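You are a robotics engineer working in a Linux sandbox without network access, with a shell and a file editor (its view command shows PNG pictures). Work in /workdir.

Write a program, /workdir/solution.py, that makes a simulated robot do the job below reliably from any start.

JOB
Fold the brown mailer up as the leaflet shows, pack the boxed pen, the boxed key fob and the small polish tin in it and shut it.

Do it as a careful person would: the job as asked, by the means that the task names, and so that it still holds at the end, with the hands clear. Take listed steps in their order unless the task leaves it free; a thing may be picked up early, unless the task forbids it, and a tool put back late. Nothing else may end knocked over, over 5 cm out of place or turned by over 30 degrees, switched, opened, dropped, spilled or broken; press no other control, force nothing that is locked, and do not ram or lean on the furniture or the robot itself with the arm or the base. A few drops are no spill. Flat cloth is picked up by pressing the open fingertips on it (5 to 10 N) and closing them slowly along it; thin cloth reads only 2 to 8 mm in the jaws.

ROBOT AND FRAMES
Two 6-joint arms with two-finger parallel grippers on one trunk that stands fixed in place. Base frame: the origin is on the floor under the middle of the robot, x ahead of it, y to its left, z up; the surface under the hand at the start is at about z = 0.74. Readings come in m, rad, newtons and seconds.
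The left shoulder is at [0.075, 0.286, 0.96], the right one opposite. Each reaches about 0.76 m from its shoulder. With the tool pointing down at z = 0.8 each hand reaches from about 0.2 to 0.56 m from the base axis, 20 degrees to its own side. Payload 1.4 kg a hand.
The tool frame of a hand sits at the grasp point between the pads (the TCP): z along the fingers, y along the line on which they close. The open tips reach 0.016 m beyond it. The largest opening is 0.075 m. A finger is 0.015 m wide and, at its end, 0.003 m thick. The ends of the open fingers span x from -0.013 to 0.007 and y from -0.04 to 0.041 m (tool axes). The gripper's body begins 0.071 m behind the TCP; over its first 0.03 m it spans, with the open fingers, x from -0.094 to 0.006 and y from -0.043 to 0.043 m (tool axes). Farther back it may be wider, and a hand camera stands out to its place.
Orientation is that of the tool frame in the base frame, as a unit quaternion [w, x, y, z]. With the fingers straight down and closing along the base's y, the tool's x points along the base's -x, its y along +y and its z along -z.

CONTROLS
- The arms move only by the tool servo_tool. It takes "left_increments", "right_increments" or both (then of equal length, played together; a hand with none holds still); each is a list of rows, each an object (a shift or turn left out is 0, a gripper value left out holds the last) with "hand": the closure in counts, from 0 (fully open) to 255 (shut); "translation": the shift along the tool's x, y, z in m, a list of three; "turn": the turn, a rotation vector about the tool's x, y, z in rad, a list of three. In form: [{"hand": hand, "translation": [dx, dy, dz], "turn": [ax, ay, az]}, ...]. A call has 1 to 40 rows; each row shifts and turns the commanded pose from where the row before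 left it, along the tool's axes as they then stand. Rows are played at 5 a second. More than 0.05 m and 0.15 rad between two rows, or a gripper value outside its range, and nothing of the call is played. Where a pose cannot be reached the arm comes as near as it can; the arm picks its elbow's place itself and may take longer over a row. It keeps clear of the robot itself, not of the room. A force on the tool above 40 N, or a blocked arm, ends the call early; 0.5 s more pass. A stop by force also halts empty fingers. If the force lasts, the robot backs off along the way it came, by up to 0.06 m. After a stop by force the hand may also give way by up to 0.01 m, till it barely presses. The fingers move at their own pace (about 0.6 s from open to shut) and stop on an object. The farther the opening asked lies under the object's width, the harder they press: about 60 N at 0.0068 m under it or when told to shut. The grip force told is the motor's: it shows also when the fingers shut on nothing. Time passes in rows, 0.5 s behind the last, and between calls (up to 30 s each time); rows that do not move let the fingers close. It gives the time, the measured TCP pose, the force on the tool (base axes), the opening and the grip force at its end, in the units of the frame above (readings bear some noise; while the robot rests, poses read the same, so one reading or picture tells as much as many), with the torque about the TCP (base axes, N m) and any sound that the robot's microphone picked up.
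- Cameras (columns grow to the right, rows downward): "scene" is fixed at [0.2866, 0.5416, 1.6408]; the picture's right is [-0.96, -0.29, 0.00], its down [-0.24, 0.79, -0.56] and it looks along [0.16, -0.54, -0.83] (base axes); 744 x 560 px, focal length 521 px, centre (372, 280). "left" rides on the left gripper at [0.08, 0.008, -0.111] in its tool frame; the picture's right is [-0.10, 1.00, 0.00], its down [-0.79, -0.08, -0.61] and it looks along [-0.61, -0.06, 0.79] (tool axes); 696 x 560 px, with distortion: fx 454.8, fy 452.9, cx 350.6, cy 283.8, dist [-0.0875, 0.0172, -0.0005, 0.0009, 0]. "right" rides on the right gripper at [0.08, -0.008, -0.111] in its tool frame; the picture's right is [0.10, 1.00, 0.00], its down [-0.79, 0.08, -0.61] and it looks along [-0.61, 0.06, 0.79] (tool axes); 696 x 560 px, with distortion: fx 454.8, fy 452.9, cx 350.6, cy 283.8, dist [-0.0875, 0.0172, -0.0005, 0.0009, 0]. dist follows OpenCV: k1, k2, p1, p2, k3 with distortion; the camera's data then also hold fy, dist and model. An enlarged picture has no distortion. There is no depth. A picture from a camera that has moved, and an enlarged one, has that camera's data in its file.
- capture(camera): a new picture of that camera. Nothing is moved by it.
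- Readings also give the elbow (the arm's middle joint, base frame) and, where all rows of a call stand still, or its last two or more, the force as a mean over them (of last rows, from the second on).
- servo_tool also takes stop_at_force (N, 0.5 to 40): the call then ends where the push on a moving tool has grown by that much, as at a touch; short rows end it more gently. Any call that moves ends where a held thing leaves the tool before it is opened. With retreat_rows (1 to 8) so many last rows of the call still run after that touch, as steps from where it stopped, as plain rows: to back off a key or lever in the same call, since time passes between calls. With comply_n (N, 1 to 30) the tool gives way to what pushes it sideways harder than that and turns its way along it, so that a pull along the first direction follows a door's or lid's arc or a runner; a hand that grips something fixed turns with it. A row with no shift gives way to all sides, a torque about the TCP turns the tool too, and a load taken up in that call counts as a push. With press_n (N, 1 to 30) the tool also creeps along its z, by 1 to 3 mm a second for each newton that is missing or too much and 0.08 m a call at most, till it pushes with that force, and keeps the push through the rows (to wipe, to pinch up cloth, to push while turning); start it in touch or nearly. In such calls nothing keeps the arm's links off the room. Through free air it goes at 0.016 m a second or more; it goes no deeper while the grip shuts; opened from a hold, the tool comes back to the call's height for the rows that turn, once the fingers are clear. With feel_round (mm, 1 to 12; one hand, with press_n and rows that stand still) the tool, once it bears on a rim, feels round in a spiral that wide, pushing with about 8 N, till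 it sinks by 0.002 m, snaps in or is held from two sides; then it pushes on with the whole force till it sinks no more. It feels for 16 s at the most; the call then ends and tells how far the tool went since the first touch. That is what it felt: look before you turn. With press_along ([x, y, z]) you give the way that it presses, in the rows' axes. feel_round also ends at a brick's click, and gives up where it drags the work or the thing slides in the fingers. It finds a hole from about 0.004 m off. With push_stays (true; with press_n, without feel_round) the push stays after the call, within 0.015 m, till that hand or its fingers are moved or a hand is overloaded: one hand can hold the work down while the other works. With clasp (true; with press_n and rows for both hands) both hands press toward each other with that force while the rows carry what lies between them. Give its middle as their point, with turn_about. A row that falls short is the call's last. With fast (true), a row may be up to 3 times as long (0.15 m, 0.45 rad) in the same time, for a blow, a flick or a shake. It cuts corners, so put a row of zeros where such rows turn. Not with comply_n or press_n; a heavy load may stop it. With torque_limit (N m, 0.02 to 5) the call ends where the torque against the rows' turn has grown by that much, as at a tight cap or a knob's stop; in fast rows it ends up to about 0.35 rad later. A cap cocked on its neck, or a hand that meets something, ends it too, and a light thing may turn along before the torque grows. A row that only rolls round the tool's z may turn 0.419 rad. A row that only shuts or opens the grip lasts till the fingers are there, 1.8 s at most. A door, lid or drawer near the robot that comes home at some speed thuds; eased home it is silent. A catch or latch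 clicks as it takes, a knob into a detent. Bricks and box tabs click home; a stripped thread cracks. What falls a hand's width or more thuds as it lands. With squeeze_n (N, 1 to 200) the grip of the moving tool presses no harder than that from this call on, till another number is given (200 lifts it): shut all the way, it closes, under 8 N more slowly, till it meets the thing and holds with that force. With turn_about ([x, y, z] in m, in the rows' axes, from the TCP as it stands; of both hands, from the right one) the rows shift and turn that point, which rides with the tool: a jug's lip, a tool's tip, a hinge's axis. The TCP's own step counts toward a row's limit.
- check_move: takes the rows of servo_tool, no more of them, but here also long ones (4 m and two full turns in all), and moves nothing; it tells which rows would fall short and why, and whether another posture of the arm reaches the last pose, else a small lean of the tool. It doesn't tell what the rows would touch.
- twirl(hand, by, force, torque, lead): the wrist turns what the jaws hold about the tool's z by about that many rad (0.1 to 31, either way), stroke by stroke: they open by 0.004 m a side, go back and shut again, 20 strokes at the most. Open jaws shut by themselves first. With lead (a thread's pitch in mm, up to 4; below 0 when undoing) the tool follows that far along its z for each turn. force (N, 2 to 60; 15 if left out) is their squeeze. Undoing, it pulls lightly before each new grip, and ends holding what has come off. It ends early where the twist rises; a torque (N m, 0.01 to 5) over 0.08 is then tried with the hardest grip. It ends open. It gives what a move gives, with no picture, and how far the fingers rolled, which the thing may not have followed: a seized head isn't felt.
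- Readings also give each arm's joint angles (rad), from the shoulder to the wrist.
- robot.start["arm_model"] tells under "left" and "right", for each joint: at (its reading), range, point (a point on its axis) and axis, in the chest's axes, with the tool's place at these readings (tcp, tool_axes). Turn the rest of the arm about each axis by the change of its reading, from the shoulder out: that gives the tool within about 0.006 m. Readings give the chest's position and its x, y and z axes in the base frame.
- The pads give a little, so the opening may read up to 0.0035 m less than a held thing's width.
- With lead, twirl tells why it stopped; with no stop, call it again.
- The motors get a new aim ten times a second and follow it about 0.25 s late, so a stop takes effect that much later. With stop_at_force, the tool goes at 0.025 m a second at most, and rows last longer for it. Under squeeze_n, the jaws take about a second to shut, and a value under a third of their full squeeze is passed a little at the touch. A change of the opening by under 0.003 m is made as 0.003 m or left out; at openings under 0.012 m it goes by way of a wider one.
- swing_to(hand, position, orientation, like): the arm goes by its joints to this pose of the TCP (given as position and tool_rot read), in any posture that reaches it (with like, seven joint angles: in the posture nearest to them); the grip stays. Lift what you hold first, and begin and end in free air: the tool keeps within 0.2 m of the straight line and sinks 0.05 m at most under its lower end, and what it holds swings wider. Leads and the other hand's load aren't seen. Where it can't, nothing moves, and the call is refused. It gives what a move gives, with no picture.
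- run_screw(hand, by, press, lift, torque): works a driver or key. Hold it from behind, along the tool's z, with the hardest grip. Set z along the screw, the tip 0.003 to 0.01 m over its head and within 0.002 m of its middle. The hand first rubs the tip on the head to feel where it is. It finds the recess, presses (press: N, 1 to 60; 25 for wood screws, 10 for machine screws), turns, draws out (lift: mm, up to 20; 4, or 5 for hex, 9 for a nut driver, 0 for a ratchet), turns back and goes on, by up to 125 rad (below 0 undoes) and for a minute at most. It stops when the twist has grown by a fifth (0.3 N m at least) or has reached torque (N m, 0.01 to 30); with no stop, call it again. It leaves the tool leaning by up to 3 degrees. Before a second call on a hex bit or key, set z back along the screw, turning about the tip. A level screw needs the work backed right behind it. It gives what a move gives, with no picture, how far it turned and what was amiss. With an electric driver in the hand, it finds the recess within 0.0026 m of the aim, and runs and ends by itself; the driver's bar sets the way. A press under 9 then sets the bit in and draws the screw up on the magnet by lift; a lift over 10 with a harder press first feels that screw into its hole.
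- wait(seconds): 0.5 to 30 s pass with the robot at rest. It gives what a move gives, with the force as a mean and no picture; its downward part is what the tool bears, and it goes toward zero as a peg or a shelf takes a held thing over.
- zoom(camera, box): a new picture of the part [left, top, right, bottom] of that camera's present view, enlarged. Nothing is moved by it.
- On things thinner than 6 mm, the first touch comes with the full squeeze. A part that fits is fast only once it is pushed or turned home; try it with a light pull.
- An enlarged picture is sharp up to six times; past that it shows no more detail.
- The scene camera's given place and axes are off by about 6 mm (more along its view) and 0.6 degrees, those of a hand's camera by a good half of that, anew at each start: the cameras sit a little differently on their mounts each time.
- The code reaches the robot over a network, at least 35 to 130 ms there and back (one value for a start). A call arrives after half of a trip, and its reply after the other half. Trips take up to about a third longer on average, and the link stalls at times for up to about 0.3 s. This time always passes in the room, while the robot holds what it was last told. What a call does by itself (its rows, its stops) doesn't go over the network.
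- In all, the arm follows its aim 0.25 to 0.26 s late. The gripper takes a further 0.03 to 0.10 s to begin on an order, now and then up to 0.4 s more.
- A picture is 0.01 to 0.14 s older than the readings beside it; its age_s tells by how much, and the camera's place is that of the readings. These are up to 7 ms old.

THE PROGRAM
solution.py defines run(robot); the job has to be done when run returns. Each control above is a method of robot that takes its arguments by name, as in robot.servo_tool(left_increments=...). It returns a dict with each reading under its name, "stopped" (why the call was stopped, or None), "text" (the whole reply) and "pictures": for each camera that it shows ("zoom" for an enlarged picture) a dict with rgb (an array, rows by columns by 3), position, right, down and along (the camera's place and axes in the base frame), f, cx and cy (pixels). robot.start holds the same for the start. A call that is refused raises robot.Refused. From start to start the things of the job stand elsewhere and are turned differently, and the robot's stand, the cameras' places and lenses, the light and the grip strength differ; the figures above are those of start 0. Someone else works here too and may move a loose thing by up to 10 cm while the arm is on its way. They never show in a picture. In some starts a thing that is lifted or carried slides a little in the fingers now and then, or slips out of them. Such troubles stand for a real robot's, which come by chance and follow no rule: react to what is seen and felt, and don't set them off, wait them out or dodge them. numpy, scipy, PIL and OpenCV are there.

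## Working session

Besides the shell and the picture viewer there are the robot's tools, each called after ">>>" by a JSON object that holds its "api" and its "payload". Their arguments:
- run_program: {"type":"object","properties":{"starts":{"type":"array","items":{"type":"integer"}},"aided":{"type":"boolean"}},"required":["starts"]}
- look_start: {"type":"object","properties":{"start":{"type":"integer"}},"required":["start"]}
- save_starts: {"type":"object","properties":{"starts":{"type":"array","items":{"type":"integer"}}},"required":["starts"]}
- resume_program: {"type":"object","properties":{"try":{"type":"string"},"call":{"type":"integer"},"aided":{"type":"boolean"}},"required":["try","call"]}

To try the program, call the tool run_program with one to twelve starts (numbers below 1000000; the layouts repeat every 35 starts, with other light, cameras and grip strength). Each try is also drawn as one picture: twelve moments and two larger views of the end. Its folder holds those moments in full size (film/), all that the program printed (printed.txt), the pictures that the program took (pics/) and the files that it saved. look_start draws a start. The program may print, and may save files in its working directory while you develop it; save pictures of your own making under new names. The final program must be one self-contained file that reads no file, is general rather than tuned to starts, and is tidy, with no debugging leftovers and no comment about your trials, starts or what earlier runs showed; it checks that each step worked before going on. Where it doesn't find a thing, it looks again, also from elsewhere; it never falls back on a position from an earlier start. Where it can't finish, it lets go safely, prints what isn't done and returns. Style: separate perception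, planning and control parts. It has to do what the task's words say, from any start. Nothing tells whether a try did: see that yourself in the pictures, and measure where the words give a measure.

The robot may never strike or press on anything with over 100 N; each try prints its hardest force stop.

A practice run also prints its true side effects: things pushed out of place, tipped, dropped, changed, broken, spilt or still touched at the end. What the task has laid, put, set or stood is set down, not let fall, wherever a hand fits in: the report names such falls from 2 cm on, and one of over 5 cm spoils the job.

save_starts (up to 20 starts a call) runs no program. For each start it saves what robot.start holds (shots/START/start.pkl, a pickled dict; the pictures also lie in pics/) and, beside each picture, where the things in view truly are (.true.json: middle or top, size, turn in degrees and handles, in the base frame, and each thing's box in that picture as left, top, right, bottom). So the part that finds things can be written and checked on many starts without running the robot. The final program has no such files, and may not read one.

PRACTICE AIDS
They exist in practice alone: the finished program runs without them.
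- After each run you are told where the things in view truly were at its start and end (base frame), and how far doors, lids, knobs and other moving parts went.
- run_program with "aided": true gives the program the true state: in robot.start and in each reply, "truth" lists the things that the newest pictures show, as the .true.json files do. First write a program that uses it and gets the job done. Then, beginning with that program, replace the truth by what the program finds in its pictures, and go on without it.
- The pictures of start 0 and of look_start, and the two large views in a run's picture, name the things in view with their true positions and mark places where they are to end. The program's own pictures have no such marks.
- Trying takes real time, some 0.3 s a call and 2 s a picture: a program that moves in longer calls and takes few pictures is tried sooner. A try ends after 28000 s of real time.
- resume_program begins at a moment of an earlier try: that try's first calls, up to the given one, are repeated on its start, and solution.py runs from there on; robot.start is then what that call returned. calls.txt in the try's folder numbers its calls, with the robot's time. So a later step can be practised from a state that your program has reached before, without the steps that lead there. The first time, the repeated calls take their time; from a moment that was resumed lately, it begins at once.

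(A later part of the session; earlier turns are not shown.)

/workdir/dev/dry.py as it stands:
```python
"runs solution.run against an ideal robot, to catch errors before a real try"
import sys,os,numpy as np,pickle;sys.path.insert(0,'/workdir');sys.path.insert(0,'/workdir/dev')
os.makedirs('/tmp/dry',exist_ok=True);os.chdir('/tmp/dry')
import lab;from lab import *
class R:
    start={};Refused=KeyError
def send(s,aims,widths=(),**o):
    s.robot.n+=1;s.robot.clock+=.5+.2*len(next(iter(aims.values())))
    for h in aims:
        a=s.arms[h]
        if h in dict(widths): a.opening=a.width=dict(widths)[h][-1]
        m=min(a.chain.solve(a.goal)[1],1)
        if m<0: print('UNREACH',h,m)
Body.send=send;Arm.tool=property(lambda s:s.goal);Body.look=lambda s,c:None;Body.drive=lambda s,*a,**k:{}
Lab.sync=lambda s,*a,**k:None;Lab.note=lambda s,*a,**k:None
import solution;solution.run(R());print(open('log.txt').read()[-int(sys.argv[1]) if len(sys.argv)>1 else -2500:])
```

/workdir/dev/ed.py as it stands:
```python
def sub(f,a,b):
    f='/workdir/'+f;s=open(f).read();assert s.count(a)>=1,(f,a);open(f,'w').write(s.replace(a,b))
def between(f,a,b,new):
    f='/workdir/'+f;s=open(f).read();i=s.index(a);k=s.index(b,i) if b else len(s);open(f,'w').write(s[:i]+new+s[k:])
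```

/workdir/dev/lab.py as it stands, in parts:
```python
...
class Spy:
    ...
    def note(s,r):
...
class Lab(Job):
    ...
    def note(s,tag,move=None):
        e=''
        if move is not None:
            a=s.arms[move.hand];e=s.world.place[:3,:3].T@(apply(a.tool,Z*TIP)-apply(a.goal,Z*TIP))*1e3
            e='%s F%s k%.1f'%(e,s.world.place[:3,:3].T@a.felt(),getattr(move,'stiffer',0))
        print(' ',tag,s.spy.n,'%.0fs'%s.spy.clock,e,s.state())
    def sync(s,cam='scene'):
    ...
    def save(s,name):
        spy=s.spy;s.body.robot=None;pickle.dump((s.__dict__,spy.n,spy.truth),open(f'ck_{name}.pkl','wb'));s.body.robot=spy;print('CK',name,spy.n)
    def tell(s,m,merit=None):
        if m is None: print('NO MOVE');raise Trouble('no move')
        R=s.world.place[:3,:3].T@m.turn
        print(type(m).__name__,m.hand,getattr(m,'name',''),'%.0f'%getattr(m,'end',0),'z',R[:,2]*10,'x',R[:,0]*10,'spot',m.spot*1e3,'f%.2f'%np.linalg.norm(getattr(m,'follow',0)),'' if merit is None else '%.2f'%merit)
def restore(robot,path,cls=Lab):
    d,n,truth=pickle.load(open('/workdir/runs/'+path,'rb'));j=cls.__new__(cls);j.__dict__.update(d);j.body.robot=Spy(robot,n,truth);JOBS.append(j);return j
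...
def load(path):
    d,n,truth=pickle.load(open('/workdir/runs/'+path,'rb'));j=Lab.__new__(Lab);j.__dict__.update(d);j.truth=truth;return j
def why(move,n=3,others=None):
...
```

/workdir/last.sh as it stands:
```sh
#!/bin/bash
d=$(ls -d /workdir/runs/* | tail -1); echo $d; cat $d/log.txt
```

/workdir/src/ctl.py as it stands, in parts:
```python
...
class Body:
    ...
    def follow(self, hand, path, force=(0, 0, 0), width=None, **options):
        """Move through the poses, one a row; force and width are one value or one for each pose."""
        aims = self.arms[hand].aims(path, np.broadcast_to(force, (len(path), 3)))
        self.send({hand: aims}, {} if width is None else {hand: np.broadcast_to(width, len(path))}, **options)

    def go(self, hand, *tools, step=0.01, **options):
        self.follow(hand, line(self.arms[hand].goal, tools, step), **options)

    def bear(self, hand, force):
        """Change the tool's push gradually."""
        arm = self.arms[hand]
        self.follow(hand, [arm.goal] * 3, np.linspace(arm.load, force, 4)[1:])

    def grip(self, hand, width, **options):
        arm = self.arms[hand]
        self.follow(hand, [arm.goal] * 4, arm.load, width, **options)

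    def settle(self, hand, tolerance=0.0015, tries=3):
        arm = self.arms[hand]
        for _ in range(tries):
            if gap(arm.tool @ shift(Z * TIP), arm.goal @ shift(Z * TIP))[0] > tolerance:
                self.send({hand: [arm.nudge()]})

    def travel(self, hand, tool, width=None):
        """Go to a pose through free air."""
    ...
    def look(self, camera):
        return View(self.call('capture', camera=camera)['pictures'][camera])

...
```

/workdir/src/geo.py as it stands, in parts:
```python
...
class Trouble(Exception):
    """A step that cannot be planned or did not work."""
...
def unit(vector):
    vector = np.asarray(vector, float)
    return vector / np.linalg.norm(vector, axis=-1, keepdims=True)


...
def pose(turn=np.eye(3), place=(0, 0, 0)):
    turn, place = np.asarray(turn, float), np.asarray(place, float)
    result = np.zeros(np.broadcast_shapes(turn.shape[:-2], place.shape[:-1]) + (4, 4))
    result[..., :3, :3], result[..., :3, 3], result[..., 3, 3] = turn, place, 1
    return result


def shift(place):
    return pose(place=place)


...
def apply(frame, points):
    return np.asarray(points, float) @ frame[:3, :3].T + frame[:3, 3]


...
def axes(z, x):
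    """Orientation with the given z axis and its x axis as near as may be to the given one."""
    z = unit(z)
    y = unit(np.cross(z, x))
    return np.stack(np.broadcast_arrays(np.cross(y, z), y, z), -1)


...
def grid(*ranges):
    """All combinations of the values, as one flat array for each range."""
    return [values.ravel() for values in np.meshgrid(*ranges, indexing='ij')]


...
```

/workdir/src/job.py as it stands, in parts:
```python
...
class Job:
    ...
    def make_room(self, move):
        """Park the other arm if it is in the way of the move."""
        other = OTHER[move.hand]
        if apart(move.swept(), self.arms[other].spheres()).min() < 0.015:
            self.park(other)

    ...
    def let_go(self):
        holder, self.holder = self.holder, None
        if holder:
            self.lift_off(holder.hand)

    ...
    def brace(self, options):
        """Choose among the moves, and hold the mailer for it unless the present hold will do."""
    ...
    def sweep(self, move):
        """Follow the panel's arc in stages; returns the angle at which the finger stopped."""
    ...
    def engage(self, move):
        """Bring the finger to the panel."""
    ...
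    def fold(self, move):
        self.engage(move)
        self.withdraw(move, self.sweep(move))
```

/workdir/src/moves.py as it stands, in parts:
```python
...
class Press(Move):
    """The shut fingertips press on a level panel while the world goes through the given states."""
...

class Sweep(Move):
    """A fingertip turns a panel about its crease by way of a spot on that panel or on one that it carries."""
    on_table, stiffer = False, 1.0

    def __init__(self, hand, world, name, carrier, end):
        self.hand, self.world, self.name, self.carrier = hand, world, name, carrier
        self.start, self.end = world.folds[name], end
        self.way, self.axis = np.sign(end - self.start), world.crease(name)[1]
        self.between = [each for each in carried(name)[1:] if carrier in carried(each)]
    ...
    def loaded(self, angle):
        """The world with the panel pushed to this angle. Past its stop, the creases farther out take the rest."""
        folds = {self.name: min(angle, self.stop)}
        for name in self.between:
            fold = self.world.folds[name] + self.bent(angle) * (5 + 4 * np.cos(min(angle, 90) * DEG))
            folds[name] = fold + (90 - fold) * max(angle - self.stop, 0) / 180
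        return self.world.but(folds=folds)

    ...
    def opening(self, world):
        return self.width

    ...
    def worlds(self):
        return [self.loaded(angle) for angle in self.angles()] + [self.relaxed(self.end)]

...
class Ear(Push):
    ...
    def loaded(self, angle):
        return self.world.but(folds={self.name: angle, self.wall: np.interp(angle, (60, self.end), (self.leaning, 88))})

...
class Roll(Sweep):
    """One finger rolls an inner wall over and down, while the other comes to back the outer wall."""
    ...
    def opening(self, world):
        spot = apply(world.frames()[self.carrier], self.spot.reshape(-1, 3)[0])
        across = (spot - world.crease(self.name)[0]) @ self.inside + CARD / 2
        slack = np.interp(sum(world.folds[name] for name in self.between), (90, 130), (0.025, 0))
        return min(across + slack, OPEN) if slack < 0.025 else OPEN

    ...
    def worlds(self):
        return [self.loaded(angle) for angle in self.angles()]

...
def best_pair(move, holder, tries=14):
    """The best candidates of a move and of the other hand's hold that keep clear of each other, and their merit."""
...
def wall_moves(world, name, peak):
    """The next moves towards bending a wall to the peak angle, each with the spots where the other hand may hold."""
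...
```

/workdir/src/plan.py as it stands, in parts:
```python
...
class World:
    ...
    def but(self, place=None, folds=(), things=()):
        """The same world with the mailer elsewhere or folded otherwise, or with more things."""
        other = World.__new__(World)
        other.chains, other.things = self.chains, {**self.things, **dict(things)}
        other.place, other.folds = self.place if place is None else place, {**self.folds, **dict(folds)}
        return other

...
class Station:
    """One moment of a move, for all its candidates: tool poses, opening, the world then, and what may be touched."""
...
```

>>> {"api": "resume_program", "payload": {"try": "runs/046_start17", "call": 213, "aided": true}}

```text
start 17: the program ran to its end; ended at 531 s after 84 calls; force stops 0; side effects: mb box is still touched; picture: runs/051_start17/film.png
truly, at the start (base frame, m): brown mailer middle [0.341, 0.09, 0.741], turned -69.0 degrees; boxed pen middle [0.413, -0.265, 0.766], turned -139.0 degrees; brown mailer inside top [0.345, 0.092, 0.743], turned -69.0 degrees; boxed key fob middle [0.37, -0.329, 0.766], turned -139.0 degrees; small polish tin middle [0.29, -0.226, 0.766], turned -139.0 degrees; brown mailer front wall middle [0.251, 0.055, 0.741], turned to 0.0 degrees (shut 90.0, open 0.0); order board middle [0.365, -0.267, 0.749], turned -139.0 degrees; brown mailer right front ear middle [0.299, -0.064, 0.741], turned to -0.0 degrees (shut 90.0, open 0.0); brown mailer right outer wall middle [0.392, -0.039, 0.741], turned to 0.0 degrees (shut 90.0, open 0.0); brown mailer left front ear middle [0.206, 0.174, 0.741], turned to -0.0 degrees (shut 90.0, open 0.0); brown mailer right inner wall middle [0.42, -0.111, 0.741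], turned to 0.0 degrees (shut 90.0, open 0.0); brown mailer right wall top middle [0.406, -0.076, 0.741], turned to 0.0 degrees (shut 90.0, open 0.0); brown mailer back wall middle [0.432, 0.125, 0.741], turned to -0.0 degrees (shut 90.0, open 0.0); brown mailer left outer wall middle [0.291, 0.219, 0.741], turned to 0.0 degrees (shut 90.0, open 0.0); brown mailer right back ear middle [0.477, 0.006, 0.741], turned to 0.0 degrees (shut 90.0, open 0.0); brown mailer left wall top middle [0.276, 0.256, 0.741], turned to 0.0 degrees (shut 90.0, open 0.0)
truly, at the end (base frame, m): brown mailer middle [0.429, 0.151, 0.741], turned -83.0 degrees; boxed pen middle [0.413, -0.265, 0.766], turned -139.0 degrees; brown mailer inside top [0.433, 0.152, 0.743], turned -83.0 degrees; small polish tin middle [0.29, -0.226, 0.766], turned -139.0 degrees; brown mailer left front ear middle [0.375, 0.246, 0.781], turned to 88.9 degrees (shut 90.0, open 0.0); brown mailer left outer wall middle [0.413, 0.289, 0.741], turned to -0.0 degrees (shut 90.0, open 0.0); brown mailer back wall middle [0.502, 0.16, 0.775], turned to 71.0 degrees (shut 90.0, open 0.0); brown mailer left wall top middle [0.409, 0.328, 0.742], turned to 0.0 degrees (shut 90.0, open 0.0); brown mailer right back ear middle [0.487, 0.053, 0.783], turned to 79.6 degrees (shut 90.0, open 0.0); brown mailer left inner wall middle [0.404, 0.366, 0.742], turned to -0.0 degrees (shut 90.0, open 0.0); brown mailer left back ear middle [0.463, 0.26, 0.783], turned to 80.8 degrees (shut 90.0, open 0.0); brown mailer right front ear middle [0.398, 0.046, 0.781], turned to 86.7 degrees (shut 90.0, open 0.0); brown mailer front wall middle [0.36, 0.143, 0.776], turned to 76.7 degrees (shut 90.0, open 0.0); brown mailer right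 outer wall middle [0.445, 0.013, 0.742], turned to 0.0 degrees (shut 90.0, open 0.0); brown mailer lid middle [0.523, 0.162, 0.868], turned to 9.4 degrees (shut 90.0, open 0.0); brown mailer left lid wing middle [0.509, 0.28, 0.868], turned to 1.4 degrees (shut 90.0, open 0.0)
truly, parts that move: brown mailer front wall turns from 90 (shut) to 0 (open) degrees: 0 at the start, 0 to 147.5 on the way, 76.7 at the end; brown mailer right front ear turns from 90 (shut) to 0 (open) degrees: -0 at the start, -22.4 to 160.3 on the way, 86.7 at the end; brown mailer right outer wall turns from 90 (shut) to 0 (open) degrees: 0 at the start, 0 to 0.6 on the way, 0 at the end; brown mailer left front ear turns from 90 (shut) to 0 (open) degrees: -0 at the start, -22.4 to 168.6 on the way, 88.9 at the end; brown mailer right inner wall turns from 90 (shut) to 0 (open) degrees: 0 at the start, 0 to 0 on the way, -0 at the end; brown mailer right wall top turns from 90 (shut) to 0 (open) degrees: 0 at the start, 0 to 0.5 on the way, 0.5 at the end; brown mailer back wall turns from 90 (shut) to 0 (open) degrees: -0 at the start, -0 to 85.3 on the way, 71 at the end; brown mailer left outer wall turns from 90 (shut) to 0 (open) degrees: 0 at the start, 0 to 0.1 on the way, -0 at the end
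```

```bash
cd /workdir; ./last.sh | grep -v "^  stage" | cut -c1-150
```

```text
/workdir/runs/051_start17
Press left  0 z [ 5.4 -2.8 -7.9] x [-8.4 -1.4 -5.2] spot [ 10. -30.   3.] f0.00 0.40
Ear right right back ear 154 z [ 1.1  8.2 -5.6] x [-9.9  1.2 -0.3] spot [  92. -146.    0.] f0.28 
  in 224 408s [-2.6 -2.  -5.4] F[-0.5 -0.1  0.3] k1.0 (0.428 0.151 0.741 y7 t0) FW=83 BW=76 L=10 LFE~-8 RFE=-8 RBE=3
  settled 231 418s [-0.8 -2.  -4.3] F[-2.1 -1.8  3.1] k1.6 (0.428 0.151 0.741 y7 t0) FW=83 BW=62 L=10 LFE=-8 RFE=-8 RBE=146
  off 233 421s [-1.8  0.5 -5.5] F[-1.3 -1.7  1.1] k1.6 (0.428 0.151 0.741 y7 t0) FW=83 BW=61 L=9 LFE=-8 RFE=-8 RBE=80
CK RBE 235
Ear right right front ear 154 z [ 2.9  4.9 -8.2] x [-4.1  8.4  3.6] spot [ -92. -146.    0.] f0.13 
  in 239 432s [0.  1.8 2. ] F[-0.5 -1.2  1.1] k1.0 (0.427 0.151 0.741 y7 t0) FW=83 BW=61 L=9 LFE=-8 RFE=-3 RBE=80
  settled 246 442s [-5.7  1.7 -3.1] F[-1.  -0.7  1.5] k0.7 (0.427 0.151 0.741 y7 t0) FW=78 BW=61 L=9 LFE=-8 RFE=160 RBE=80
  off 248 446s [-2.9  1.4 -5.4] F[-0.9 -1.9  1.9] k0.7 (0.427 0.151 0.741 y7 t0) FW=78 BW=61 L=9 LFE=-8 RFE=87 RBE=80
CK RFE 250
Press right  0 z [ 5.9  1.4 -7.9] x [-7.7  3.7 -5.2] spot [ 10. -30.   3.] f0.00 0.34
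Ear left left back ear 154 z [ 0.5 -8.5 -5.2] x [-9.  -2.6  3.4] spot [ 92. 146.   0.] f0.32 
  in 264 478s [-0.7  2.6 -3.4] F[-1.  -1.3 -1.9] k1.0 (0.428 0.151 0.741 y7 t0) FW=78 BW=64 L=9 LFE~-8 LBE=5 RFE=87 RBE=80
  settled 271 488s [ 2.3  0.6 -0.6] F[ 2.9 -2.8 -2.5] k2.2 (0.428 0.151 0.741 y7 t0) FW=78 BW=71 L=9 LFE=-8 LBE=152 RFE=87 RBE=80
  off 273 491s [-0.8  4.9 -2.1] F[ 2.4 -3.8 -2.3] k2.2 (0.428 0.151 0.741 y7 t0) FW=78 BW=71 L=9 LFE=-8 LBE=81 RFE=87 RBE=80
CK LBE 275
Press right  0 z [ 2.5  3.4 -9.1] x [ 2.6 -9.3 -2.7] spot [ 30. -30.   3.] f0.00 0.44
Ear left left front ear 154 z [ 3.4 -3.5 -8.7] x [ 1.2 -9.   4.1] spot [-92. 146.   0.] f0.22 
  in 286 516s [1.2 2.8 2.5] F[ 3.6 -4.3 -6.1] k1.0 (0.429 0.151 0.741 y7 t0) FW=78 BW=71 L=9 LFE=-8 LBE=81 RFE=87 RBE=80
  settled 293 527s [-10.9  -1.   -1.9] F[-0.5 -2.1 -1.2] k1.3 (0.429 0.151 0.741 y7 t0) FW=77 BW=71 L=9 LFE=169 LBE=81 RFE=87 RBE=80
  off 295 531s [ 0.5  3.9 -0.9] F[ 0.6 -2.4 -2.1] k1.3 (0.429 0.151 0.741 y7 t0) FW=77 BW=71 L=9 LFE=89 LBE=81 RFE=87 RBE=80
CK LFE 297
real 168
```

```bash
cd /workdir; ./last.sh | grep "^  stage" | cut -c1-150 | sed 's/(0.4[^)]*)//' | head -24
```

```text
  stage 225 409s [-8.2 -1.2 -5.5] F[-0.4  1.3 -0.1] k1.0  FW=83 BW=82 L=10 LFE~-8 RFE=-8 RBE=38
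  stage 226 411s [-5.4 -0.9 -6.2] F[ 0.3  1.3 -0.3] k0.6  FW=83 BW=82 L=10 LFE~-8 RFE=-8 RBE=65
  stage 227 412s [-5.7 -2.6 -9.5] F[ 1.1  1.9 -0.4] k0.6  FW=83 BW=78 L=10 LFE~-8 RFE=-8 RBE=93
  stage 228 414s [-4.8  1.4 -5.6] F[ 0.6 -0.   0.4] k0.9  FW=83 BW=74 L=10 LFE=-8 RFE=-8 RBE=124
  stage 229 416s [-3.5 -3.9 -7.2] F[ 1.1  0.8 -0.9] k1.1  FW=83 BW=71 L=10 LFE=-8 RFE=-8 RBE=144
  stage 240 434s [2.  2.2 2.5] F[-0.1 -1.4  2.2] k1.0  FW=89 BW=61 L=9 LFE=-8 RFE=30 RBE=80
  stage 241 436s [ 0.2 -0.1  0.5] F[-0.1  0.1  1.4] k0.8  FW=92 BW=61 L=9 LFE=-8 RFE=62 RBE=80
  stage 242 437s [-0.2 -0.9  0.1] F[-0.8  0.5  0.3] k0.8  FW=83 BW=61 L=9 LFE=-8 RFE=93 RBE=80
  stage 243 439s [-1.4 -3.8 -3.5] F[-1.3  0.8  0.1] k0.9  FW=79 BW=61 L=9 LFE=-8 RFE=119 RBE=80
  stage 244 441s [-6.3  0.2 -3.8] F[-1.3 -1.   1.2] k1.1  FW=79 BW=61 L=9 LFE=-8 RFE=160 RBE=80
  stage 265 480s [-5.3  0.2  2.1] F[ 0.8 -2.4 -1.1] k1.0  FW=78 BW=82 L=9 LFE=-8 LBE=31 RFE=87 RBE=80
  stage 266 481s [-5.1  2.1  2.3] F[ 2.1 -3.5 -1.8] k0.5  FW=78 BW=85 L=9 LFE=-8 LBE=57 RFE=87 RBE=80
  stage 267 483s [-7.5  2.3 -2. ] F[ 3.7 -4.5 -2.8] k0.5  FW=78 BW=79 L=9 LFE=-8 LBE=91 RFE=87 RBE=80
  stage 268 484s [-10.6   0.7  -5.1] F[ 5.1 -5.2 -5. ] k0.9  FW=78 BW=71 L=9 LFE=-8 LBE=116 RFE=87 RBE=80
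  stage 269 486s [-0.8  5.6 -0.5] F[ 5.6 -4.8 -5. ] k2.2  FW=78 BW=71 L=9 LFE=-8 LBE=145 RFE=87 RBE=80
  stage 287 518s [4.4 5.6 3.2] F[ 2.8 -4.1 -3.2] k1.0  FW=88 BW=71 L=9 LFE=20 LBE=81 RFE=87 RBE=80
  stage 288 520s [2.3 5.6 1.6] F[ 1.4 -4.  -2. ] k0.8  FW=90 BW=71 L=9 LFE=52 LBE=81 RFE=87 RBE=80
  stage 289 522s [0.2 1.4 2.3] F[ 0.7 -3.3 -1.8] k1.4  FW=83 BW=71 L=9 LFE=93 LBE=81 RFE=87 RBE=80
  stage 290 524s [-4.4  3.4 -0.4] F[-0.2 -4.1 -2.6] k1.6  FW=77 BW=71 L=9 LFE=124 LBE=81 RFE=87 RBE=80
  stage 291 525s [-7.1  2.8  0.5] F[-1.1 -3.2 -2.8] k1.6  FW=77 BW=71 L=9 LFE=160 LBE=81 RFE=87 RBE=80
```

```bash
cd /workdir; cat >> src/job.py <<'EOF'

    def roll(self, side):
        """Roll an inner wall over the ears and pinch it home."""
        body, arm = self.body, self.arms[side]
        move = self.brace([(Roll(side, self.world, side), FLOOR_SPOTS)])
        self.tell(move)
        self.engage(move)
        self.sweep(move)
        body.look(side)
        body.bear(side, np.zeros(3))
        body.follow(side, [arm.goal] * 8, width=0, squeeze_n=20)
        self.note('pinch %.4f' % arm.width, move)
        body.grip(side, min(arm.width + 0.025, OPEN), squeeze_n=200)
        self.note('open', move)
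        body.go(side, arm.goal @ shift(-Z * 0.08))
        self.world.folds = move.loaded(move.end).folds
EOF
cat > solution.py <<'EOF'
import sys; sys.path.insert(0,'/workdir/dev')
from lab import *
@quiet
def run(robot):
    j=restore(robot,'051_start17/ck_LFE.pkl');w=j.world;b=j.body
    n='right outer wall'
    for k in range(4):
        m=j.brace(wall_moves(w,n,150));j.tell(m);j.fold(m);j.sync('right');j.note('side')
        if m.end>100: break
    j.save('side')
    j.roll('right');j.sync('right');j.note('rolled');j.save('roll')
EOF
python3 dev/dry.py | cut -c1-150
```

```text
EXC Trouble('no way to fold the right outer wall')
Press left  0 z [  0.   0. -10.] x [-7.9  6.1  0. ] spot [-30.  30.   3.] f0.00 1.16
Hook right right outer wall 30 z [ 1.7  2.4 -9.6] x [-9.8  0.4 -1.7] spot [ -30. -249.    0.] f0.60 
CK fail 313
  File "/workdir/dev/lab.py", line 76, in g
    try: f(robot)
         ~^^^^^^^
  File "/workdir/solution.py", line 8, in run
    m=j.brace(wall_moves(w,n,150));j.tell(m);j.fold(m);j.sync('right');j.note('side')
  File "/workdir/src/job.py", line 124, in brace
    raise Trouble(f'no way to fold the {options[0][0].name}')
geo.Trouble: no way to fold the right outer wall

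real 3
```

```bash
cd /workdir; grep -v "^  stage" runs/048_start17/log.txt | cut -c1-170 | tail -22; cat > /tmp/t.py <<'EOF'
import sys;sys.path.insert(0,'/workdir/dev')
from lab import *
j=load('051_start17/ck_LFE.pkl');w=j.world;n='right outer wall'
for f in ({n:10.8},{n:2,'right wall top':17,'right inner wall':3}):
  for end in (150,88):
    w2=w.but(folds=f);m,sp=wall_moves(w2,n,end)[0];print(f,end);why(m)
    print(best_pair(m,Press('left',m.worlds(),sp))[2])
EOF
OMP_NUM_THREADS=1 python3 /tmp/t.py
```

```text
Hook left back wall 92 z [ 0.4 -2.6 -9.7] x [ 1.5 -9.5  2.6] spot [237.2 112.    0. ] f0.50 
  in 304 539s [-1.9  3.4 -2.1] F[ 0.2 -0.7 -0.5] k1.0 (0.429 0.153 0.741 y6 t0) FW=73 BW~61 L=9 LFE~87 LBE=84 RFE=77 RBE=78
  off 309 548s [1.9 3.6 9.3] F[ 0.4 -0.6  0.4] k0.5 (0.429 0.153 0.741 y6 t0) FW=73 BW=62 L=8 LFE~87 LBE~84 RFE=77 RBE=78
  restored 311 548s  (0.429 0.153 0.741 y6 t0) FW=73 BW=62 L=8 LFE~87 LBE=84 RFE~77 RBE=78
CK rest 311
Press left  0 z [  0.   0. -10.] x [-9.9  1.1  0. ] spot [-30.  30.   3.] f0.00 1.15
Hook right right outer wall 30 z [ 1.7  2.4 -9.6] x [-9.8  0.4 -1.7] spot [ -30. -249.    0.] f0.60 
  in 327 574s [-2.5 -4.3  1.5] F[ 0.1  3.1 -1.6] k1.0 (0.429 0.153 0.741 y6 t0) FW=73 BW=62 L=8 LFE=87 LBE=84 RFE~77 RBE=78
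  off 330 580s [-4.3  0.1 -3.5] F[-0.3 -0.7  2.4] k1.0 (0.429 0.153 0.741 y6 t0) FW=73 BW=62 L=8 LFE=87 LBE=84 RFE~77 RBE=78 RWT=5 RIW=-2
  side 332 580s  (0.429 0.153 0.741 y6 t0) FW=73 BW=62 L=8 LFE=87 LBE=84 RFE=77 RBE=78 RWT=5 RIW=-2
Hook right right outer wall 30 z [ 1.7  2.4 -9.6] x [-9.8  0.4 -1.7] spot [ -30. -249.    0.] f0.60 
  in 341 590s [-2.3 -4.4  1.7] F[-0.2  2.9 -1.2] k1.0 (0.429 0.153 0.741 y6 t0) FW=73 BW=62 L=8 LFE=87 LBE=84 RFE=77 RBE=78 RWT=5 RIW=-2
  off 344 596s [-5.6 -1.1 -5.8] F[ 0.2 -0.4  2.7] k0.5 (0.429 0.153 0.741 y6 t0) FW=73 BW=62 L=8 LFE=87 LBE=84 RFE=77 RBE=78 RWT=17
  side 346 596s  (0.429 0.153 0.741 y6 t0) FW=73 BW=62 L=8 LFE=87 LBE=84 RFE=77 RBE=78 RWT=17
Press left  0 z [ 3.4 -2.5 -9.1] x [-8.   4.4 -4.2] spot [10. 80.  3.] f0.00 0.17
Hook right right outer wall 150 z [ 4.6  4.7 -7.5] x [-8.8  1.7 -4.3] spot [ -30. -249.    0.] f0.15 
  in 358 616s [ 1.9 -2.9  0.7] F[-0.3  0.8 -0.1] k1.0 (0.429 0.153 0.741 y6 t0) FW=73 BW=62 L=8 LFE=80 LBE=84 RFE=77 RBE=78 RWT=18
  settled 367 630s [0.7 1.7 0.1] F[-0.1  0.2 -5.4] k1.4 (0.429 0.153 0.741 y6 t0) FW=74 BW=62 L=8 LFE=80 LBE=84 RFE=92 RBE=94 ROW=88 RWT=53 RIW=29
  off 369 634s [ 1.5  1.8 -0.6] F[-0.6 -0.7  0.9] k1.4 (0.429 0.153 0.741 y6 t0) FW=74 BW=62 L=8 LFE=80 LBE=84 RFE=77 RBE=81 ROW=48 RWT=27 RIW=16
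  side 371 634s  (0.429 0.153 0.741 y6 t0) FW=74 BW=62 L~9 LFE=80 LBE=84 RFE=77 RBE~81 ROW=48 RWT=27 RIW=16
CK side 371
real 123
{'right outer wall': 10.8} 150
cands 1134 reachable 15 ok 15
  merit 0.77 margin 0.32 z [ 4.6  4.7 -7.5] x [-8.8  1.7 -4.3] 0.0143 st0 right inner wall depth -0.023
  merit 0.77 margin 0.22 z [ 4.6  4.7 -7.5] x [-8.8  1.7 -4.3] 0.0143 st0 right inner wall depth -0.023
  merit 0.73 margin 0.32 z [ 5.   4.3 -7.5] x [-8.7  2.5 -4.3] 0.0131 st0 right inner wall depth -0.023
-inf
{'right outer wall': 10.8} 88
cands 1134 reachable 71 ok 70
  merit 0.84 margin 0.25 z [ 2.2  4.8 -8.5] x [-9.7  1.7 -1.5] 0.0170 st0 right inner wall depth -0.023
  merit 0.83 margin 0.26 z [ 3.   5.  -8.1] x [-9.5  0.9 -3. ] 0.0165 st0 right inner wall depth -0.023
  merit 0.83 margin 0.36 z [ 3.   5.  -8.1] x [-9.5  0.9 -3. ] 0.0165 st0 right inner wall depth -0.023
0.8569564884995475
{'right outer wall': 2, 'right wall top': 17, 'right inner wall': 3} 150
cands 1134 reachable 14 ok 14
  merit 0.78 margin 0.21 z [ 4.6  4.7 -7.5] x [-8.8  1.7 -4.3] 0.0148 st0 right inner wall depth -0.023
  merit 0.75 margin 0.22 z [ 5.   4.3 -7.5] x [-8.7  2.5 -4.3] 0.0137 st0 right inner wall depth -0.023
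  merit 0.75 margin 0.32 z [ 5.   4.3 -7.5] x [-8.7  2.5 -4.3] 0.0137 st0 right inner wall depth -0.023
0.07766027751369861
{'right outer wall': 2, 'right wall top': 17, 'right inner wall': 3} 88
cands 1134 reachable 47 ok 47
  merit 0.84 margin 0.31 z [ 3.   5.  -8.1] x [-9.5  0.9 -3. ] 0.0171 st0 right inner wall depth -0.023
  merit 0.82 margin 0.33 z [ 3.4  4.7 -8.1] x [-9.4  1.7 -3. ] 0.0163 st0 right inner wall depth -0.023
  merit 0.80 margin 0.34 z [ 3.8  4.4 -8.1] x [-9.2  2.5 -3. ] 0.0155 st0 right inner wall depth -0.023
0.8253500854111802
```

```bash
cd /workdir; sed -i 's/wall_moves(w,n,150)/wall_moves(w,n,110)/' solution.py; python3 dev/dry.py | cut -c1-150
```

```text
Press left  0 z [  0.   0. -10.] x [-7.9  6.1  0. ] spot [-30.  30.   3.] f0.00 1.16
Hook right right outer wall 30 z [ 1.7  2.4 -9.6] x [-9.8  0.4 -1.7] spot [ -30. -249.    0.] f0.60 
Press left  0 z [ 2.4 -5.6 -7.9] x [-9.7 -2.  -1.5] spot [-10. -30.   3.] f0.00 0.80
Hook right right outer wall 110 z [ 3.4  4.7 -8.1] x [-9.4  1.7 -3. ] spot [ -30. -249.    0.] f0.15 
CK side 331
Press left  0 z [ 2.1 -0.3 -9.8] x [-9.  -3.8 -1.9] spot [-10.  30.   3.] f0.00 0.38
Roll right right outer wall 270 z [ 3.4  0.  -9.4] x [-9.4 -0.  -3.4] spot [   0. -231.    0.] f0.00 
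CK roll 353
real 5
```

>>> {"api": "resume_program", "payload": {"try": "runs/051_start17", "call": 297, "aided": true}}

```text
start 17: the program ran to its end; ended at 653 s after 82 calls; force stops 0; side effects: mb box is still touched; mb box right inner is still touched; mb box lid is still touched; picture: runs/052_start17/film.png
truly, at the start (base frame, m): brown mailer middle [0.341, 0.09, 0.741], turned -69.0 degrees; boxed pen middle [0.413, -0.265, 0.766], turned -139.0 degrees; brown mailer inside top [0.345, 0.092, 0.743], turned -69.0 degrees; boxed key fob middle [0.37, -0.329, 0.766], turned -139.0 degrees; small polish tin middle [0.29, -0.226, 0.766], turned -139.0 degrees; brown mailer front wall middle [0.251, 0.055, 0.741], turned to 0.0 degrees (shut 90.0, open 0.0); order board middle [0.365, -0.267, 0.749], turned -139.0 degrees; brown mailer right front ear middle [0.299, -0.064, 0.741], turned to -0.0 degrees (shut 90.0, open 0.0); brown mailer right outer wall middle [0.392, -0.039, 0.741], turned to 0.0 degrees (shut 90.0, open 0.0); brown mailer left front ear middle [0.206, 0.174, 0.741], turned to -0.0 degrees (shut 90.0, open 0.0); brown mailer right inner wall middle [0.42, -0.111, 0.741], turned to 0.0 degrees (shut 90.0, open 0.0); brown mailer right wall top middle [0.406, -0.076, 0.741], turned to 0.0 degrees (shut 90.0, open 0.0); brown mailer back wall middle [0.432, 0.125, 0.741], turned to -0.0 degrees (shut 90.0, open 0.0); brown mailer left outer wall middle [0.291, 0.219, 0.741], turned to 0.0 degrees (shut 90.0, open 0.0); brown mailer right back ear middle [0.477, 0.006, 0.741], turned to 0.0 degrees (shut 90.0, open 0.0); brown mailer left wall top middle [0.276, 0.256, 0.741], turned to 0.0 degrees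 (shut 90.0, open 0.0)
truly, at the end (base frame, m): brown mailer middle [0.429, 0.152, 0.741], turned -83.0 degrees; brown mailer inside top [0.433, 0.152, 0.743], turned -83.0 degrees; boxed key fob middle [0.37, -0.329, 0.766], turned -139.0 degrees; brown mailer right inner wall middle [0.441, 0.049, 0.821], turned to 73.1 degrees (shut 90.0, open 0.0); brown mailer front wall middle [0.36, 0.144, 0.776], turned to 76.8 degrees (shut 90.0, open 0.0); brown mailer right wall top middle [0.445, 0.016, 0.808], turned to 28.4 degrees (shut 90.0, open 0.0); brown mailer right front ear middle [0.399, 0.046, 0.781], turned to 86.8 degrees (shut 90.0, open 0.0); brown mailer right outer wall middle [0.443, 0.032, 0.773], turned to 62.1 degrees (shut 90.0, open 0.0); brown mailer right back ear middle [0.488, 0.053, 0.783], turned to 79.7 degrees (shut 90.0, open 0.0); brown mailer back wall middle [0.502, 0.16, 0.775], turned to 70.0 degrees (shut 90.0, open 0.0); brown mailer left front ear middle [0.376, 0.247, 0.781], turned to 88.8 degrees (shut 90.0, open 0.0); brown mailer right lid wing middle [0.541, 0.045, 0.867], turned to -0.1 degrees (shut 90.0, open 0.0); brown mailer left back ear middle [0.464, 0.261, 0.783], turned to 80.8 degrees (shut 90.0, open 0.0); brown mailer left outer wall middle [0.413, 0.29, 0.741], turned to -0.0 degrees (shut 90.0, open 0.0); brown mailer lid middle [0.527, 0.163, 0.867], turned to 7.8 degrees (shut 90.0, open 0.0); brown mailer left wall top middle [0.409, 0.328, 0.742], turned to 0.0 degrees (shut 90.0, open 0.0)
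truly, parts that move: brown mailer front wall turns from 90 (shut) to 0 (open) degrees: 0 at the start, 0 to 91.5 on the way, 76.8 at the end; brown mailer right front ear turns from 90 (shut) to 0 (open) degrees: -0 at the start, -8 to 160.3 on the way, 86.8 at the end; brown mailer right outer wall turns from 90 (shut) to 0 (open) degrees: 0 at the start, 0 to 92.8 on the way, 62.1 at the end; brown mailer left front ear turns from 90 (shut) to 0 (open) degrees: -0 at the start, -8 to 168.6 on the way, 88.8 at the end; brown mailer right inner wall turns from 90 (shut) to 0 (open) degrees: 0 at the start, -1.6 to 110.8 on the way, 73.1 at the end; brown mailer right wall top turns from 90 (shut) to 0 (open) degrees: 0 at the start, 0 to 54.6 on the way, 28.4 at the end; brown mailer back wall turns from 90 (shut) to 0 (open) degrees: -0 at the start, -0 to 85.3 on the way, 70 at the end; brown mailer left outer wall turns from 90 (shut) to 0 (open) degrees: 0 at the start, 0 to 0 on the way, -0 at the end
```

```bash
cd /workdir; ./last.sh | cut -c1-190 | sed 's/(0.4[^)]*)//' | tail -42
```

```text
/workdir/runs/052_start17
Press left  0 z [  0.   0. -10.] x [-7.9  6.1  0. ] spot [-30.  30.   3.] f0.00 1.16
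Hook right right outer wall 30 z [ 1.7  2.4 -9.6] x [-9.8  0.4 -1.7] spot [ -30. -249.    0.] f0.60 
  in 314 564s [ -0.9 -12.1   0.6] F[ 0.5  6.  -1.6] k1.0  FW=77 BW=71 L=9 LFE=89 LBE=81 RFE=87 RBE=80
  stage 315 567s [ 1.  21.3 -4.3] F[-0.5 -0.3 -0. ] k1.0  FW=77 BW=71 L=9 LFE=89 LBE=81 RFE=87 RBE=80 RWT=5 RIW=-2
  off 317 570s [-5.6  0.9 -5.4] F[-0.3 -0.9  3.9] k1.0  FW=77 BW=71 L=9 LFE=89 LBE=81 RFE=87 RBE=80 RWT=5 RIW=-2
  side 319 570s   FW=77 BW=71 L=9 LFE=89 LBE=81 RFE=87 RBE=80 RWT=5 RIW=-2
Hook right right outer wall 30 z [ 1.7  2.4 -9.6] x [-9.8  0.4 -1.7] spot [ -30. -249.    0.] f0.60 
  in 328 580s [-1.6 -4.5  1.6] F[ 0.7  3.5 -2.4] k1.0  FW=77 BW=71 L=9 LFE=89 LBE=81 RFE=87 RBE=80 RWT=5 RIW=-2
  stage 329 583s [-1.3  9.7 -3.3] F[-0.1  1.3 -0.3] k1.0  FW=77 BW=71 L=9 LFE=89 LBE=81 RFE=87 RBE=80 ROW=12 RWT=42 RIW=14
  off 331 587s [-5.2  0.2 -3.9] F[-0.2 -0.7  3.1] k0.5  FW=77 BW=71 L=9 LFE=89 LBE=81 RFE=87 RBE=80 RWT=16
  side 333 587s   FW=77 BW=71 L=9 LFE=89 LBE=81 RFE=87 RBE=80 RWT=16
Press left  0 z [ 0.3 -6.1 -7.9] x [-10.   -0.8   0.2] spot [-30. -30.   3.] f0.00 0.61
Hook right right outer wall 110 z [ 3.4  4.7 -8.1] x [-9.4  1.7 -3. ] spot [ -30. -249.    0.] f0.15 
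  in 344 606s [-0.  -2.9  0.2] F[-0.3  1.  -0. ] k1.0  FW=77 BW=70 L=9 LFE=89 LBE=81 RFE=87 RBE=80 RWT=16
  stage 345 608s [ 2.   1.7 -1.5] F[-1.2 -0.6  1.6] k1.0  FW=77 BW=70 L=9 LFE=89 LBE=81 RFE=87 RBE=80 ROW=16 RWT=33 RIW=8
  stage 346 610s [ 1.1  2.2 -0.3] F[ 0.2  1.4 -2.8] k1.0  FW=77 BW=70 L=9 LFE=89 LBE=81 RFE=87 RBE=80 ROW=36 RWT=33 RIW=8
  stage 347 612s [0.9 1.3 2.3] F[-0.5  0.2  0.4] k0.9  FW=77 BW=70 L=9 LFE=89 LBE=81 RFE=87 RBE=80 ROW=51 RWT=32 RIW=8
  stage 348 613s [ 1.6 -1.   1.6] F[-0.5  0.5 -0.2] k0.7  FW=77 BW=70 L=9 LFE=89 LBE=81 RFE=87 RBE=80 ROW=66 RWT=32 RIW=7
  stage 349 615s [1.6 0.5 2.4] F[-0.6  0.3  0.3] k0.8  FW=77 BW=70 L=9 LFE=89 LBE=81 RFE=87 RBE=86 ROW=82 RWT=31 RIW=7
  stage 350 616s [2.  2.6 4.4] F[-0.3  0.7 -1. ] k0.8  FW=77 BW=70 L=9 LFE=89 LBE=81 RFE=90 RBE=91 ROW=89 RWT=36 RIW=9
  settled 352 618s [1.4 1.2 0.8] F[-0.5 -0.4 -0.4] k0.8  FW=77 BW=70 L=9 LFE=89 LBE=81 RFE=90 RBE=91 ROW=89 RWT=37 RIW=10
  off 354 622s [ 0.1  1.  -2. ] F[-0.6 -0.8  1. ] k0.8  FW=77 BW=69 L=9 LFE=89 LBE=81 RFE=87 RBE=80 ROW=45 RWT=18
  side 356 622s   FW=77 BW=69 L=9 LFE=89 LBE=81 RFE=87 RBE=80 ROW=45 RWT=18
CK side 356
Roll right right outer wall 270 z [ 3.4  0.  -9.4] x [-9.4 -0.  -3.4] spot [   0. -231.    0.] f0.00 
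  in 362 630s [-0.6 -0.9  2.5] F[ 0.2  0.1 -0.7] k1.0  FW=77 BW=69 L=9 LFE=89 LBE=81 RFE=87 RBE=80 ROW=50 RWT=18
  stage 363 632s [-0.3 -0.4  3.1] F[-0.5  0.3  0.2] k1.0  FW=77 BW=69 L=9 LFE=89 LBE=81 RFE=87 RBE=81 ROW=70 RWT=20 RIW=2
  stage 364 634s [-0.3  0.3  1.7] F[-0.2  0.8 -0.1] k1.0  FW=77 BW=69 L=9 LFE=89 LBE=81 RFE=89 RBE=90 ROW=89 RWT=25 RIW=4
  stage 365 636s [-0.4  3.   1.6] F[ 1.1  1.5 -2.3] k1.0  FW=77 BW=69 L=9 LFE=89 LBE=81 RFE=98 RBE=100 ROW=92 RWT=41 RIW=12
  stage 366 637s [-0.4  2.8  3.3] F[ 1.2  0.6 -7. ] k0.9  FW=77 BW=69 L=9 LFE=89 LBE=81 RFE=102 RBE=105 ROW=93 RWT=55 RIW=19
  stage 367 639s [-0.1  0.7  2.1] F[ 0.2 -0.4 -2.9] k1.1  FW=77 BW=69 L=9 LFE=89 LBE=81 RFE=100 RBE=100 ROW=92 RWT=39 RIW=66
  stage 368 641s [-0.1 -0.1 14.7] F[ 1.6  0.5 -5. ] k1.2  FW=77 BW=69 L=9 LFE=89 LBE=81 RFE=92 RBE=93 ROW=90 RWT=30 RIW=90
  stage 369 642s [ 0.4  3.1 27.9] F[ 3.1  1.2 -7.8] k2.2  FW=77 BW=69 L=9 LFE=89 LBE=81 RFE=91 RBE=91 ROW=90 RWT=17 RIW=107
  stage 370 644s [ 0.6 10.7 34.7] F[ 3.4  0.5 -8.8] k2.2  FW=77 BW=69 L=9 LFE=89 LBE=81 RFE=90 RBE=89 ROW=90 RWT=15 RIW=110
  settled 372 646s [ 1.  10.2 33.9] F[  7.6   0.7 -16.2] k2.2  FW=77 BW=69 L=9 LFE=89 LBE=81 RFE=90 RBE=90 ROW=90 RWT=15 RIW=111
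  pinch 0.0334 375 649s [ 0.8 10.3 33.8] F[  5.8   0.8 -13.3] k2.2  FW=77 BW=70 L=8 LFE=89 LBE=81 RFE=90 RBE=89 ROW=90 RWT=17 RIW=109
  open 376 651s [ 6.4 13.7 25.8] F[ 1.2 -0.9 -4.9] k2.2  FW=77 BW=70 L=8 LFE=89 LBE=81 RFE=90 RBE=90 ROW=90 RWT=22 RIW=103
  rolled 379 653s   FW=77 BW=70 L=8 LFE=89 LBE=81 RFE=87 RBE=80 ROW=62 RWT=28 RIW=73
CK roll 379
real 152
```

```bash
cd /workdir; cat > /tmp/e.py <<'EOF'
import sys;sys.path.insert(0,'/workdir/dev')
from ed import *
sub('src/moves.py','''class Sweep(Move):''','''class Steady(Move):
    """The slanted backs of the open fingers bear on both ears of a side and close, which draws both walls upright."""
    varied = ('turn', 'liking')
    walls, bearing = ('front wall', 'back wall'), np.array([-0.0175, 0, 0.001])

    def __init__(self, hand, world):
        self.hand, self.world, self.ears = hand, world, [f'{hand} front ear', f'{hand} back ear']
        tilt, skew = grid((35, 40, 45, 50), np.arange(-20, 21, 5))
        pointing = rot(Z, skew * DEG) @ rot(X, -SIGN[hand] * tilt * DEG) @ -Z
        self.turn = world.place[:3, :3] @ axes(pointing, Z)
        self.liking = -0.008 * np.abs(skew) - 0.008 * np.abs(tilt - 45)

    def drawn(self, share):
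        least = min(self.world.folds[wall] for wall in self.walls)
        return self.world.but(folds={wall: max(self.world.folds[wall], least + share * (91 - least)) for wall in self.walls})

    def span(self, share):
        """The point midway between the fingers, and their opening."""
        frames = self.drawn(share).frames()
        low, high = sorted((apply(frames[ear], [x, 0.146 * SIGN[self.hand], CARD / 2])
                            for ear, x in zip(self.ears, (-0.12, 0.12))), key=lambda point: point[2])
        width = min(np.linalg.norm((high - low)[:2]) - 0.004, OPEN)
        return high + unit((low - high) * [1, 1, 0]) * (width / 2 + 0.002), width

    def at(self, share, height=0.0):
        return pose(self.turn, self.span(share)[0] + Z * height) @ shift(-self.bearing)

    def strain(self, move):
        return 0

    def stations(self):
        return ([Station(self.at(share, height), self.span(share)[1], self.drawn(share), self.ears, 0.07)
                 for share, height in ((1, -0.012), (1, 0), (0.5, 0), (0, 0))]
                + [Station(self.at(0, 0.03), self.span(0)[1], self.world)])


class Sweep(Move):''')
EOF
python3 /tmp/e.py
cat > /tmp/t.py <<'EOF'
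import sys;sys.path.insert(0,'/workdir/dev')
from lab import *
j=load('052_start17/ck_side.pkl');w=j.world
s=Steady('left',w);why(s)
for sh in (0,.5,1): p,wd=s.span(sh);print(apply(inv(w.place),p)*1e3,wd*1e3)
r=Roll('right',s.drawn(1),'right');why(r)
m,h,q=best_pair(r,s);print(q)
if m: j.tell(m);j.tell2=0
EOF
OMP_NUM_THREADS=1 python3 /tmp/t.py
```

```text
cands 36 reachable 36 ok 15
  merit 0.88 margin 0.37 z [ 2.  -7.4 -6.4] x [ 1.7 -6.2  7.7] 0.0191 st1 left lid wing depth -0.079
  merit 0.82 margin 0.23 z [ 2.6 -7.2 -6.4] x [ 2.2 -6.   7.7] 0.0232 st0 left inner wall depth -0.051
  merit 0.81 margin 0.35 z [ 1.8 -6.8 -7.1] x [ 1.8 -6.8  7.1] 0.0157 st1 left lid wing depth -0.079
[  4.7 104.   72.4] 65.5550105579831
[  0.3 104.   67.1] 48.68497605236325
[  0.3 104.   59.3] 25.675540066601556
cands 66 reachable 12 ok 2
  merit 0.40 margin 0.50 z [ 6.4 -0.  -7.7] x [-7.7 -0.  -6.4] 0.0060 st2 tuck flap depth -0.051
  merit 0.29 margin 0.42 z [ 5.  -0.  -8.7] x [-8.7 -0.  -5. ] 0.0042 st3 tuck flap depth -0.079
  merit -0.07 margin 0.61 z [ 7.7  0.  -6.4] x [-6.4 -0.  -7.7] -0.0010 st11 right wall top depth -0.079
0.26854154750879516
Roll right right outer wall 270 z [ 6.4 -0.  -7.7] x [-7.7 -0.  -6.4] spot [   0. -231.    0.] f0.00 
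```

```bash
cd /workdir; cat > /tmp/e.py <<'EOF'
import sys;sys.path.insert(0,'/workdir/dev')
from ed import *
between('src/job.py','    def roll(self, side):',None,'''    def steady(self, holder):
        """Draw the front and back walls upright, and keep them so."""
        body, hand, shares = self.body, holder.hand, np.linspace(0, 1, 11)
        body.travel(hand, holder.at(0, 0.03), holder.span(0)[1])
        body.go(hand, holder.at(0, 0.008))
        body.settle(hand, 0.002, 2)
        self.note('above', holder)
        body.go(hand, holder.at(0), step=0.003)
        body.bear(hand, -4 * Z)
        self.note('on', holder)
        body.follow(hand, [holder.at(share) for share in shares], np.outer(np.linspace(4, HOLDING, len(shares)), -Z),
                    [holder.span(share)[1] for share in shares])
        self.note('drawn', holder)
        self.world.folds, self.holder = holder.drawn(1).folds, holder

    def roll(self, side):
        """Roll an inner wall over the ears and pinch it home."""
        body, arm = self.body, self.arms[side]
        if self.world.folds[f'{OTHER[side]} inner wall'] > 80:
            move = self.brace([(Roll(side, self.world, side), FLOOR_SPOTS)])
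        else:
            holder = Steady(OTHER[side], self.world.but())
            move, holder, _ = best_pair(Roll(side, holder.drawn(1), side), holder)
            if move is None:
                raise Trouble(f'no way to roll the {side} inner wall')
            self.let_go()
            self.make_room(holder)
            self.steady(holder)
            self.save('steady')
        self.tell(move)
        self.engage(move)
        self.sweep(move)
        body.look(side)
        body.bear(side, np.zeros(3))
        body.follow(side, [arm.goal] * 8, width=0, squeeze_n=20)
        self.note('pinch %.4f' % arm.width, move)
        body.grip(side, min(arm.width + 0.025, OPEN), squeeze_n=200)
        self.note('open', move)
        body.go(side, arm.goal @ shift(-Z * 0.08))
        self.world.folds = move.loaded(move.end).folds
''')
EOF
python3 /tmp/e.py
cat > solution.py <<'EOF'
import sys; sys.path.insert(0,'/workdir/dev')
from lab import *
@quiet
def run(robot):
    j=restore(robot,'052_start17/ck_side.pkl');w=j.world;b=j.body
    j.roll('right');j.sync('right');j.note('rolled');j.save('roll')
    j.let_go();j.sync('left');j.note('free');j.save('free')
EOF
python3 dev/dry.py | cut -c1-150
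```

```text
CK steady 363
Roll right right outer wall 270 z [ 6.4 -0.  -7.7] x [-7.7 -0.  -6.4] spot [   0. -231.    0.] f0.00 
CK roll 379
CK free 381
real 1
```

>>> {"api": "resume_program", "payload": {"try": "runs/052_start17", "call": 356, "aided": true}}

```text
start 17: the program ran to its end; ended at 660 s after 23 calls; force stops 0; side effects: mb box right side is still touched; mb box right inner is still touched; mb box left front ear is still touched; mb box left back ear is still touched; picture: runs/053_start17/film.png
truly, at the start (base frame, m): brown mailer middle [0.341, 0.09, 0.741], turned -69.0 degrees; boxed pen middle [0.413, -0.265, 0.766], turned -139.0 degrees; brown mailer inside top [0.345, 0.092, 0.743], turned -69.0 degrees; boxed key fob middle [0.37, -0.329, 0.766], turned -139.0 degrees; small polish tin middle [0.29, -0.226, 0.766], turned -139.0 degrees; brown mailer front wall middle [0.251, 0.055, 0.741], turned to 0.0 degrees (shut 90.0, open 0.0); order board middle [0.365, -0.267, 0.749], turned -139.0 degrees; brown mailer right front ear middle [0.299, -0.064, 0.741], turned to -0.0 degrees (shut 90.0, open 0.0); brown mailer right outer wall middle [0.392, -0.039, 0.741], turned to 0.0 degrees (shut 90.0, open 0.0); brown mailer left front ear middle [0.206, 0.174, 0.741], turned to -0.0 degrees (shut 90.0, open 0.0); brown mailer right inner wall middle [0.42, -0.111, 0.741], turned to 0.0 degrees (shut 90.0, open 0.0); brown mailer right wall top middle [0.406, -0.076, 0.741], turned to 0.0 degrees (shut 90.0, open 0.0); brown mailer back wall middle [0.432, 0.125, 0.741], turned to -0.0 degrees (shut 90.0, open 0.0); brown mailer left outer wall middle [0.291, 0.219, 0.741], turned to 0.0 degrees (shut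 90.0, open 0.0); brown mailer right back ear middle [0.477, 0.006, 0.741], turned to 0.0 degrees (shut 90.0, open 0.0); brown mailer left wall top middle [0.276, 0.256, 0.741], turned to 0.0 degrees (shut 90.0, open 0.0)
truly, at the end (base frame, m): brown mailer middle [0.429, 0.151, 0.741], turned -83.0 degrees; boxed pen middle [0.413, -0.265, 0.766], turned -139.0 degrees; small polish tin middle [0.29, -0.226, 0.766], turned -139.0 degrees; brown mailer right inner wall middle [0.438, 0.072, 0.784], turned to 83.9 degrees (shut 90.0, open 0.0); brown mailer right wall top middle [0.441, 0.052, 0.814], turned to 67.6 degrees (shut 90.0, open 0.0); brown mailer right outer wall middle [0.441, 0.049, 0.777], turned to 90.3 degrees (shut 90.0, open 0.0); brown mailer right front ear middle [0.406, 0.048, 0.777], turned to 90.0 degrees (shut 90.0, open 0.0); brown mailer right back ear middle [0.48, 0.058, 0.779], turned to 92.8 degrees (shut 90.0, open 0.0); brown mailer left front ear middle [0.383, 0.249, 0.777], turned to 83.6 degrees (shut 90.0, open 0.0); brown mailer left back ear middle [0.457, 0.26, 0.779], turned to 78.8 degrees (shut 90.0, open 0.0); brown mailer left outer wall middle [0.413, 0.289, 0.742], turned to 0.0 degrees (shut 90.0, open 0.0); brown mailer left lid wing middle [0.488, 0.277, 0.872], turned to 1.3 degrees (shut 90.0, open 0.0); brown mailer left wall top middle [0.409, 0.328, 0.742], turned to 0.0 degrees (shut 90.0, open 0.0); brown mailer right lid wing middle [0.516, 0.042, 0.872], turned to -0.1 degrees (shut 90.0, open 0.0); brown mailer front wall middle [0.367, 0.144, 0.777], turned to 88.2 degrees (shut 90.0, open 0.0); brown mailer back wall middle [0.496, 0.159, 0.777], turned to 81.4 degrees (shut 90.0, open 0.0)
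truly, parts that move: brown mailer front wall turns from 90 (shut) to 0 (open) degrees: 0 at the start, 0 to 88.5 on the way, 88.2 at the end; brown mailer right front ear turns from 90 (shut) to 0 (open) degrees: -0 at the start, -0 to 90 on the way, 90 at the end; brown mailer right outer wall turns from 90 (shut) to 0 (open) degrees: 0 at the start, 0 to 90.3 on the way, 90.3 at the end; brown mailer left front ear turns from 90 (shut) to 0 (open) degrees: -0 at the start, -0 to 88.9 on the way, 83.6 at the end; brown mailer right inner wall turns from 90 (shut) to 0 (open) degrees: 0 at the start, -1.6 to 83.9 on the way, 83.9 at the end; brown mailer right wall top turns from 90 (shut) to 0 (open) degrees: 0 at the start, 0 to 72.8 on the way, 67.6 at the end; brown mailer back wall turns from 90 (shut) to 0 (open) degrees: -0 at the start, -0 to 81.4 on the way, 81.4 at the end; brown mailer left outer wall turns from 90 (shut) to 0 (open) degrees: 0 at the start, 0 to 0 on the way, 0 at the end
EXC Trouble('stopped in row 5 (right hand): the held thing left the tool; the commanded pose is now the measured one')
```

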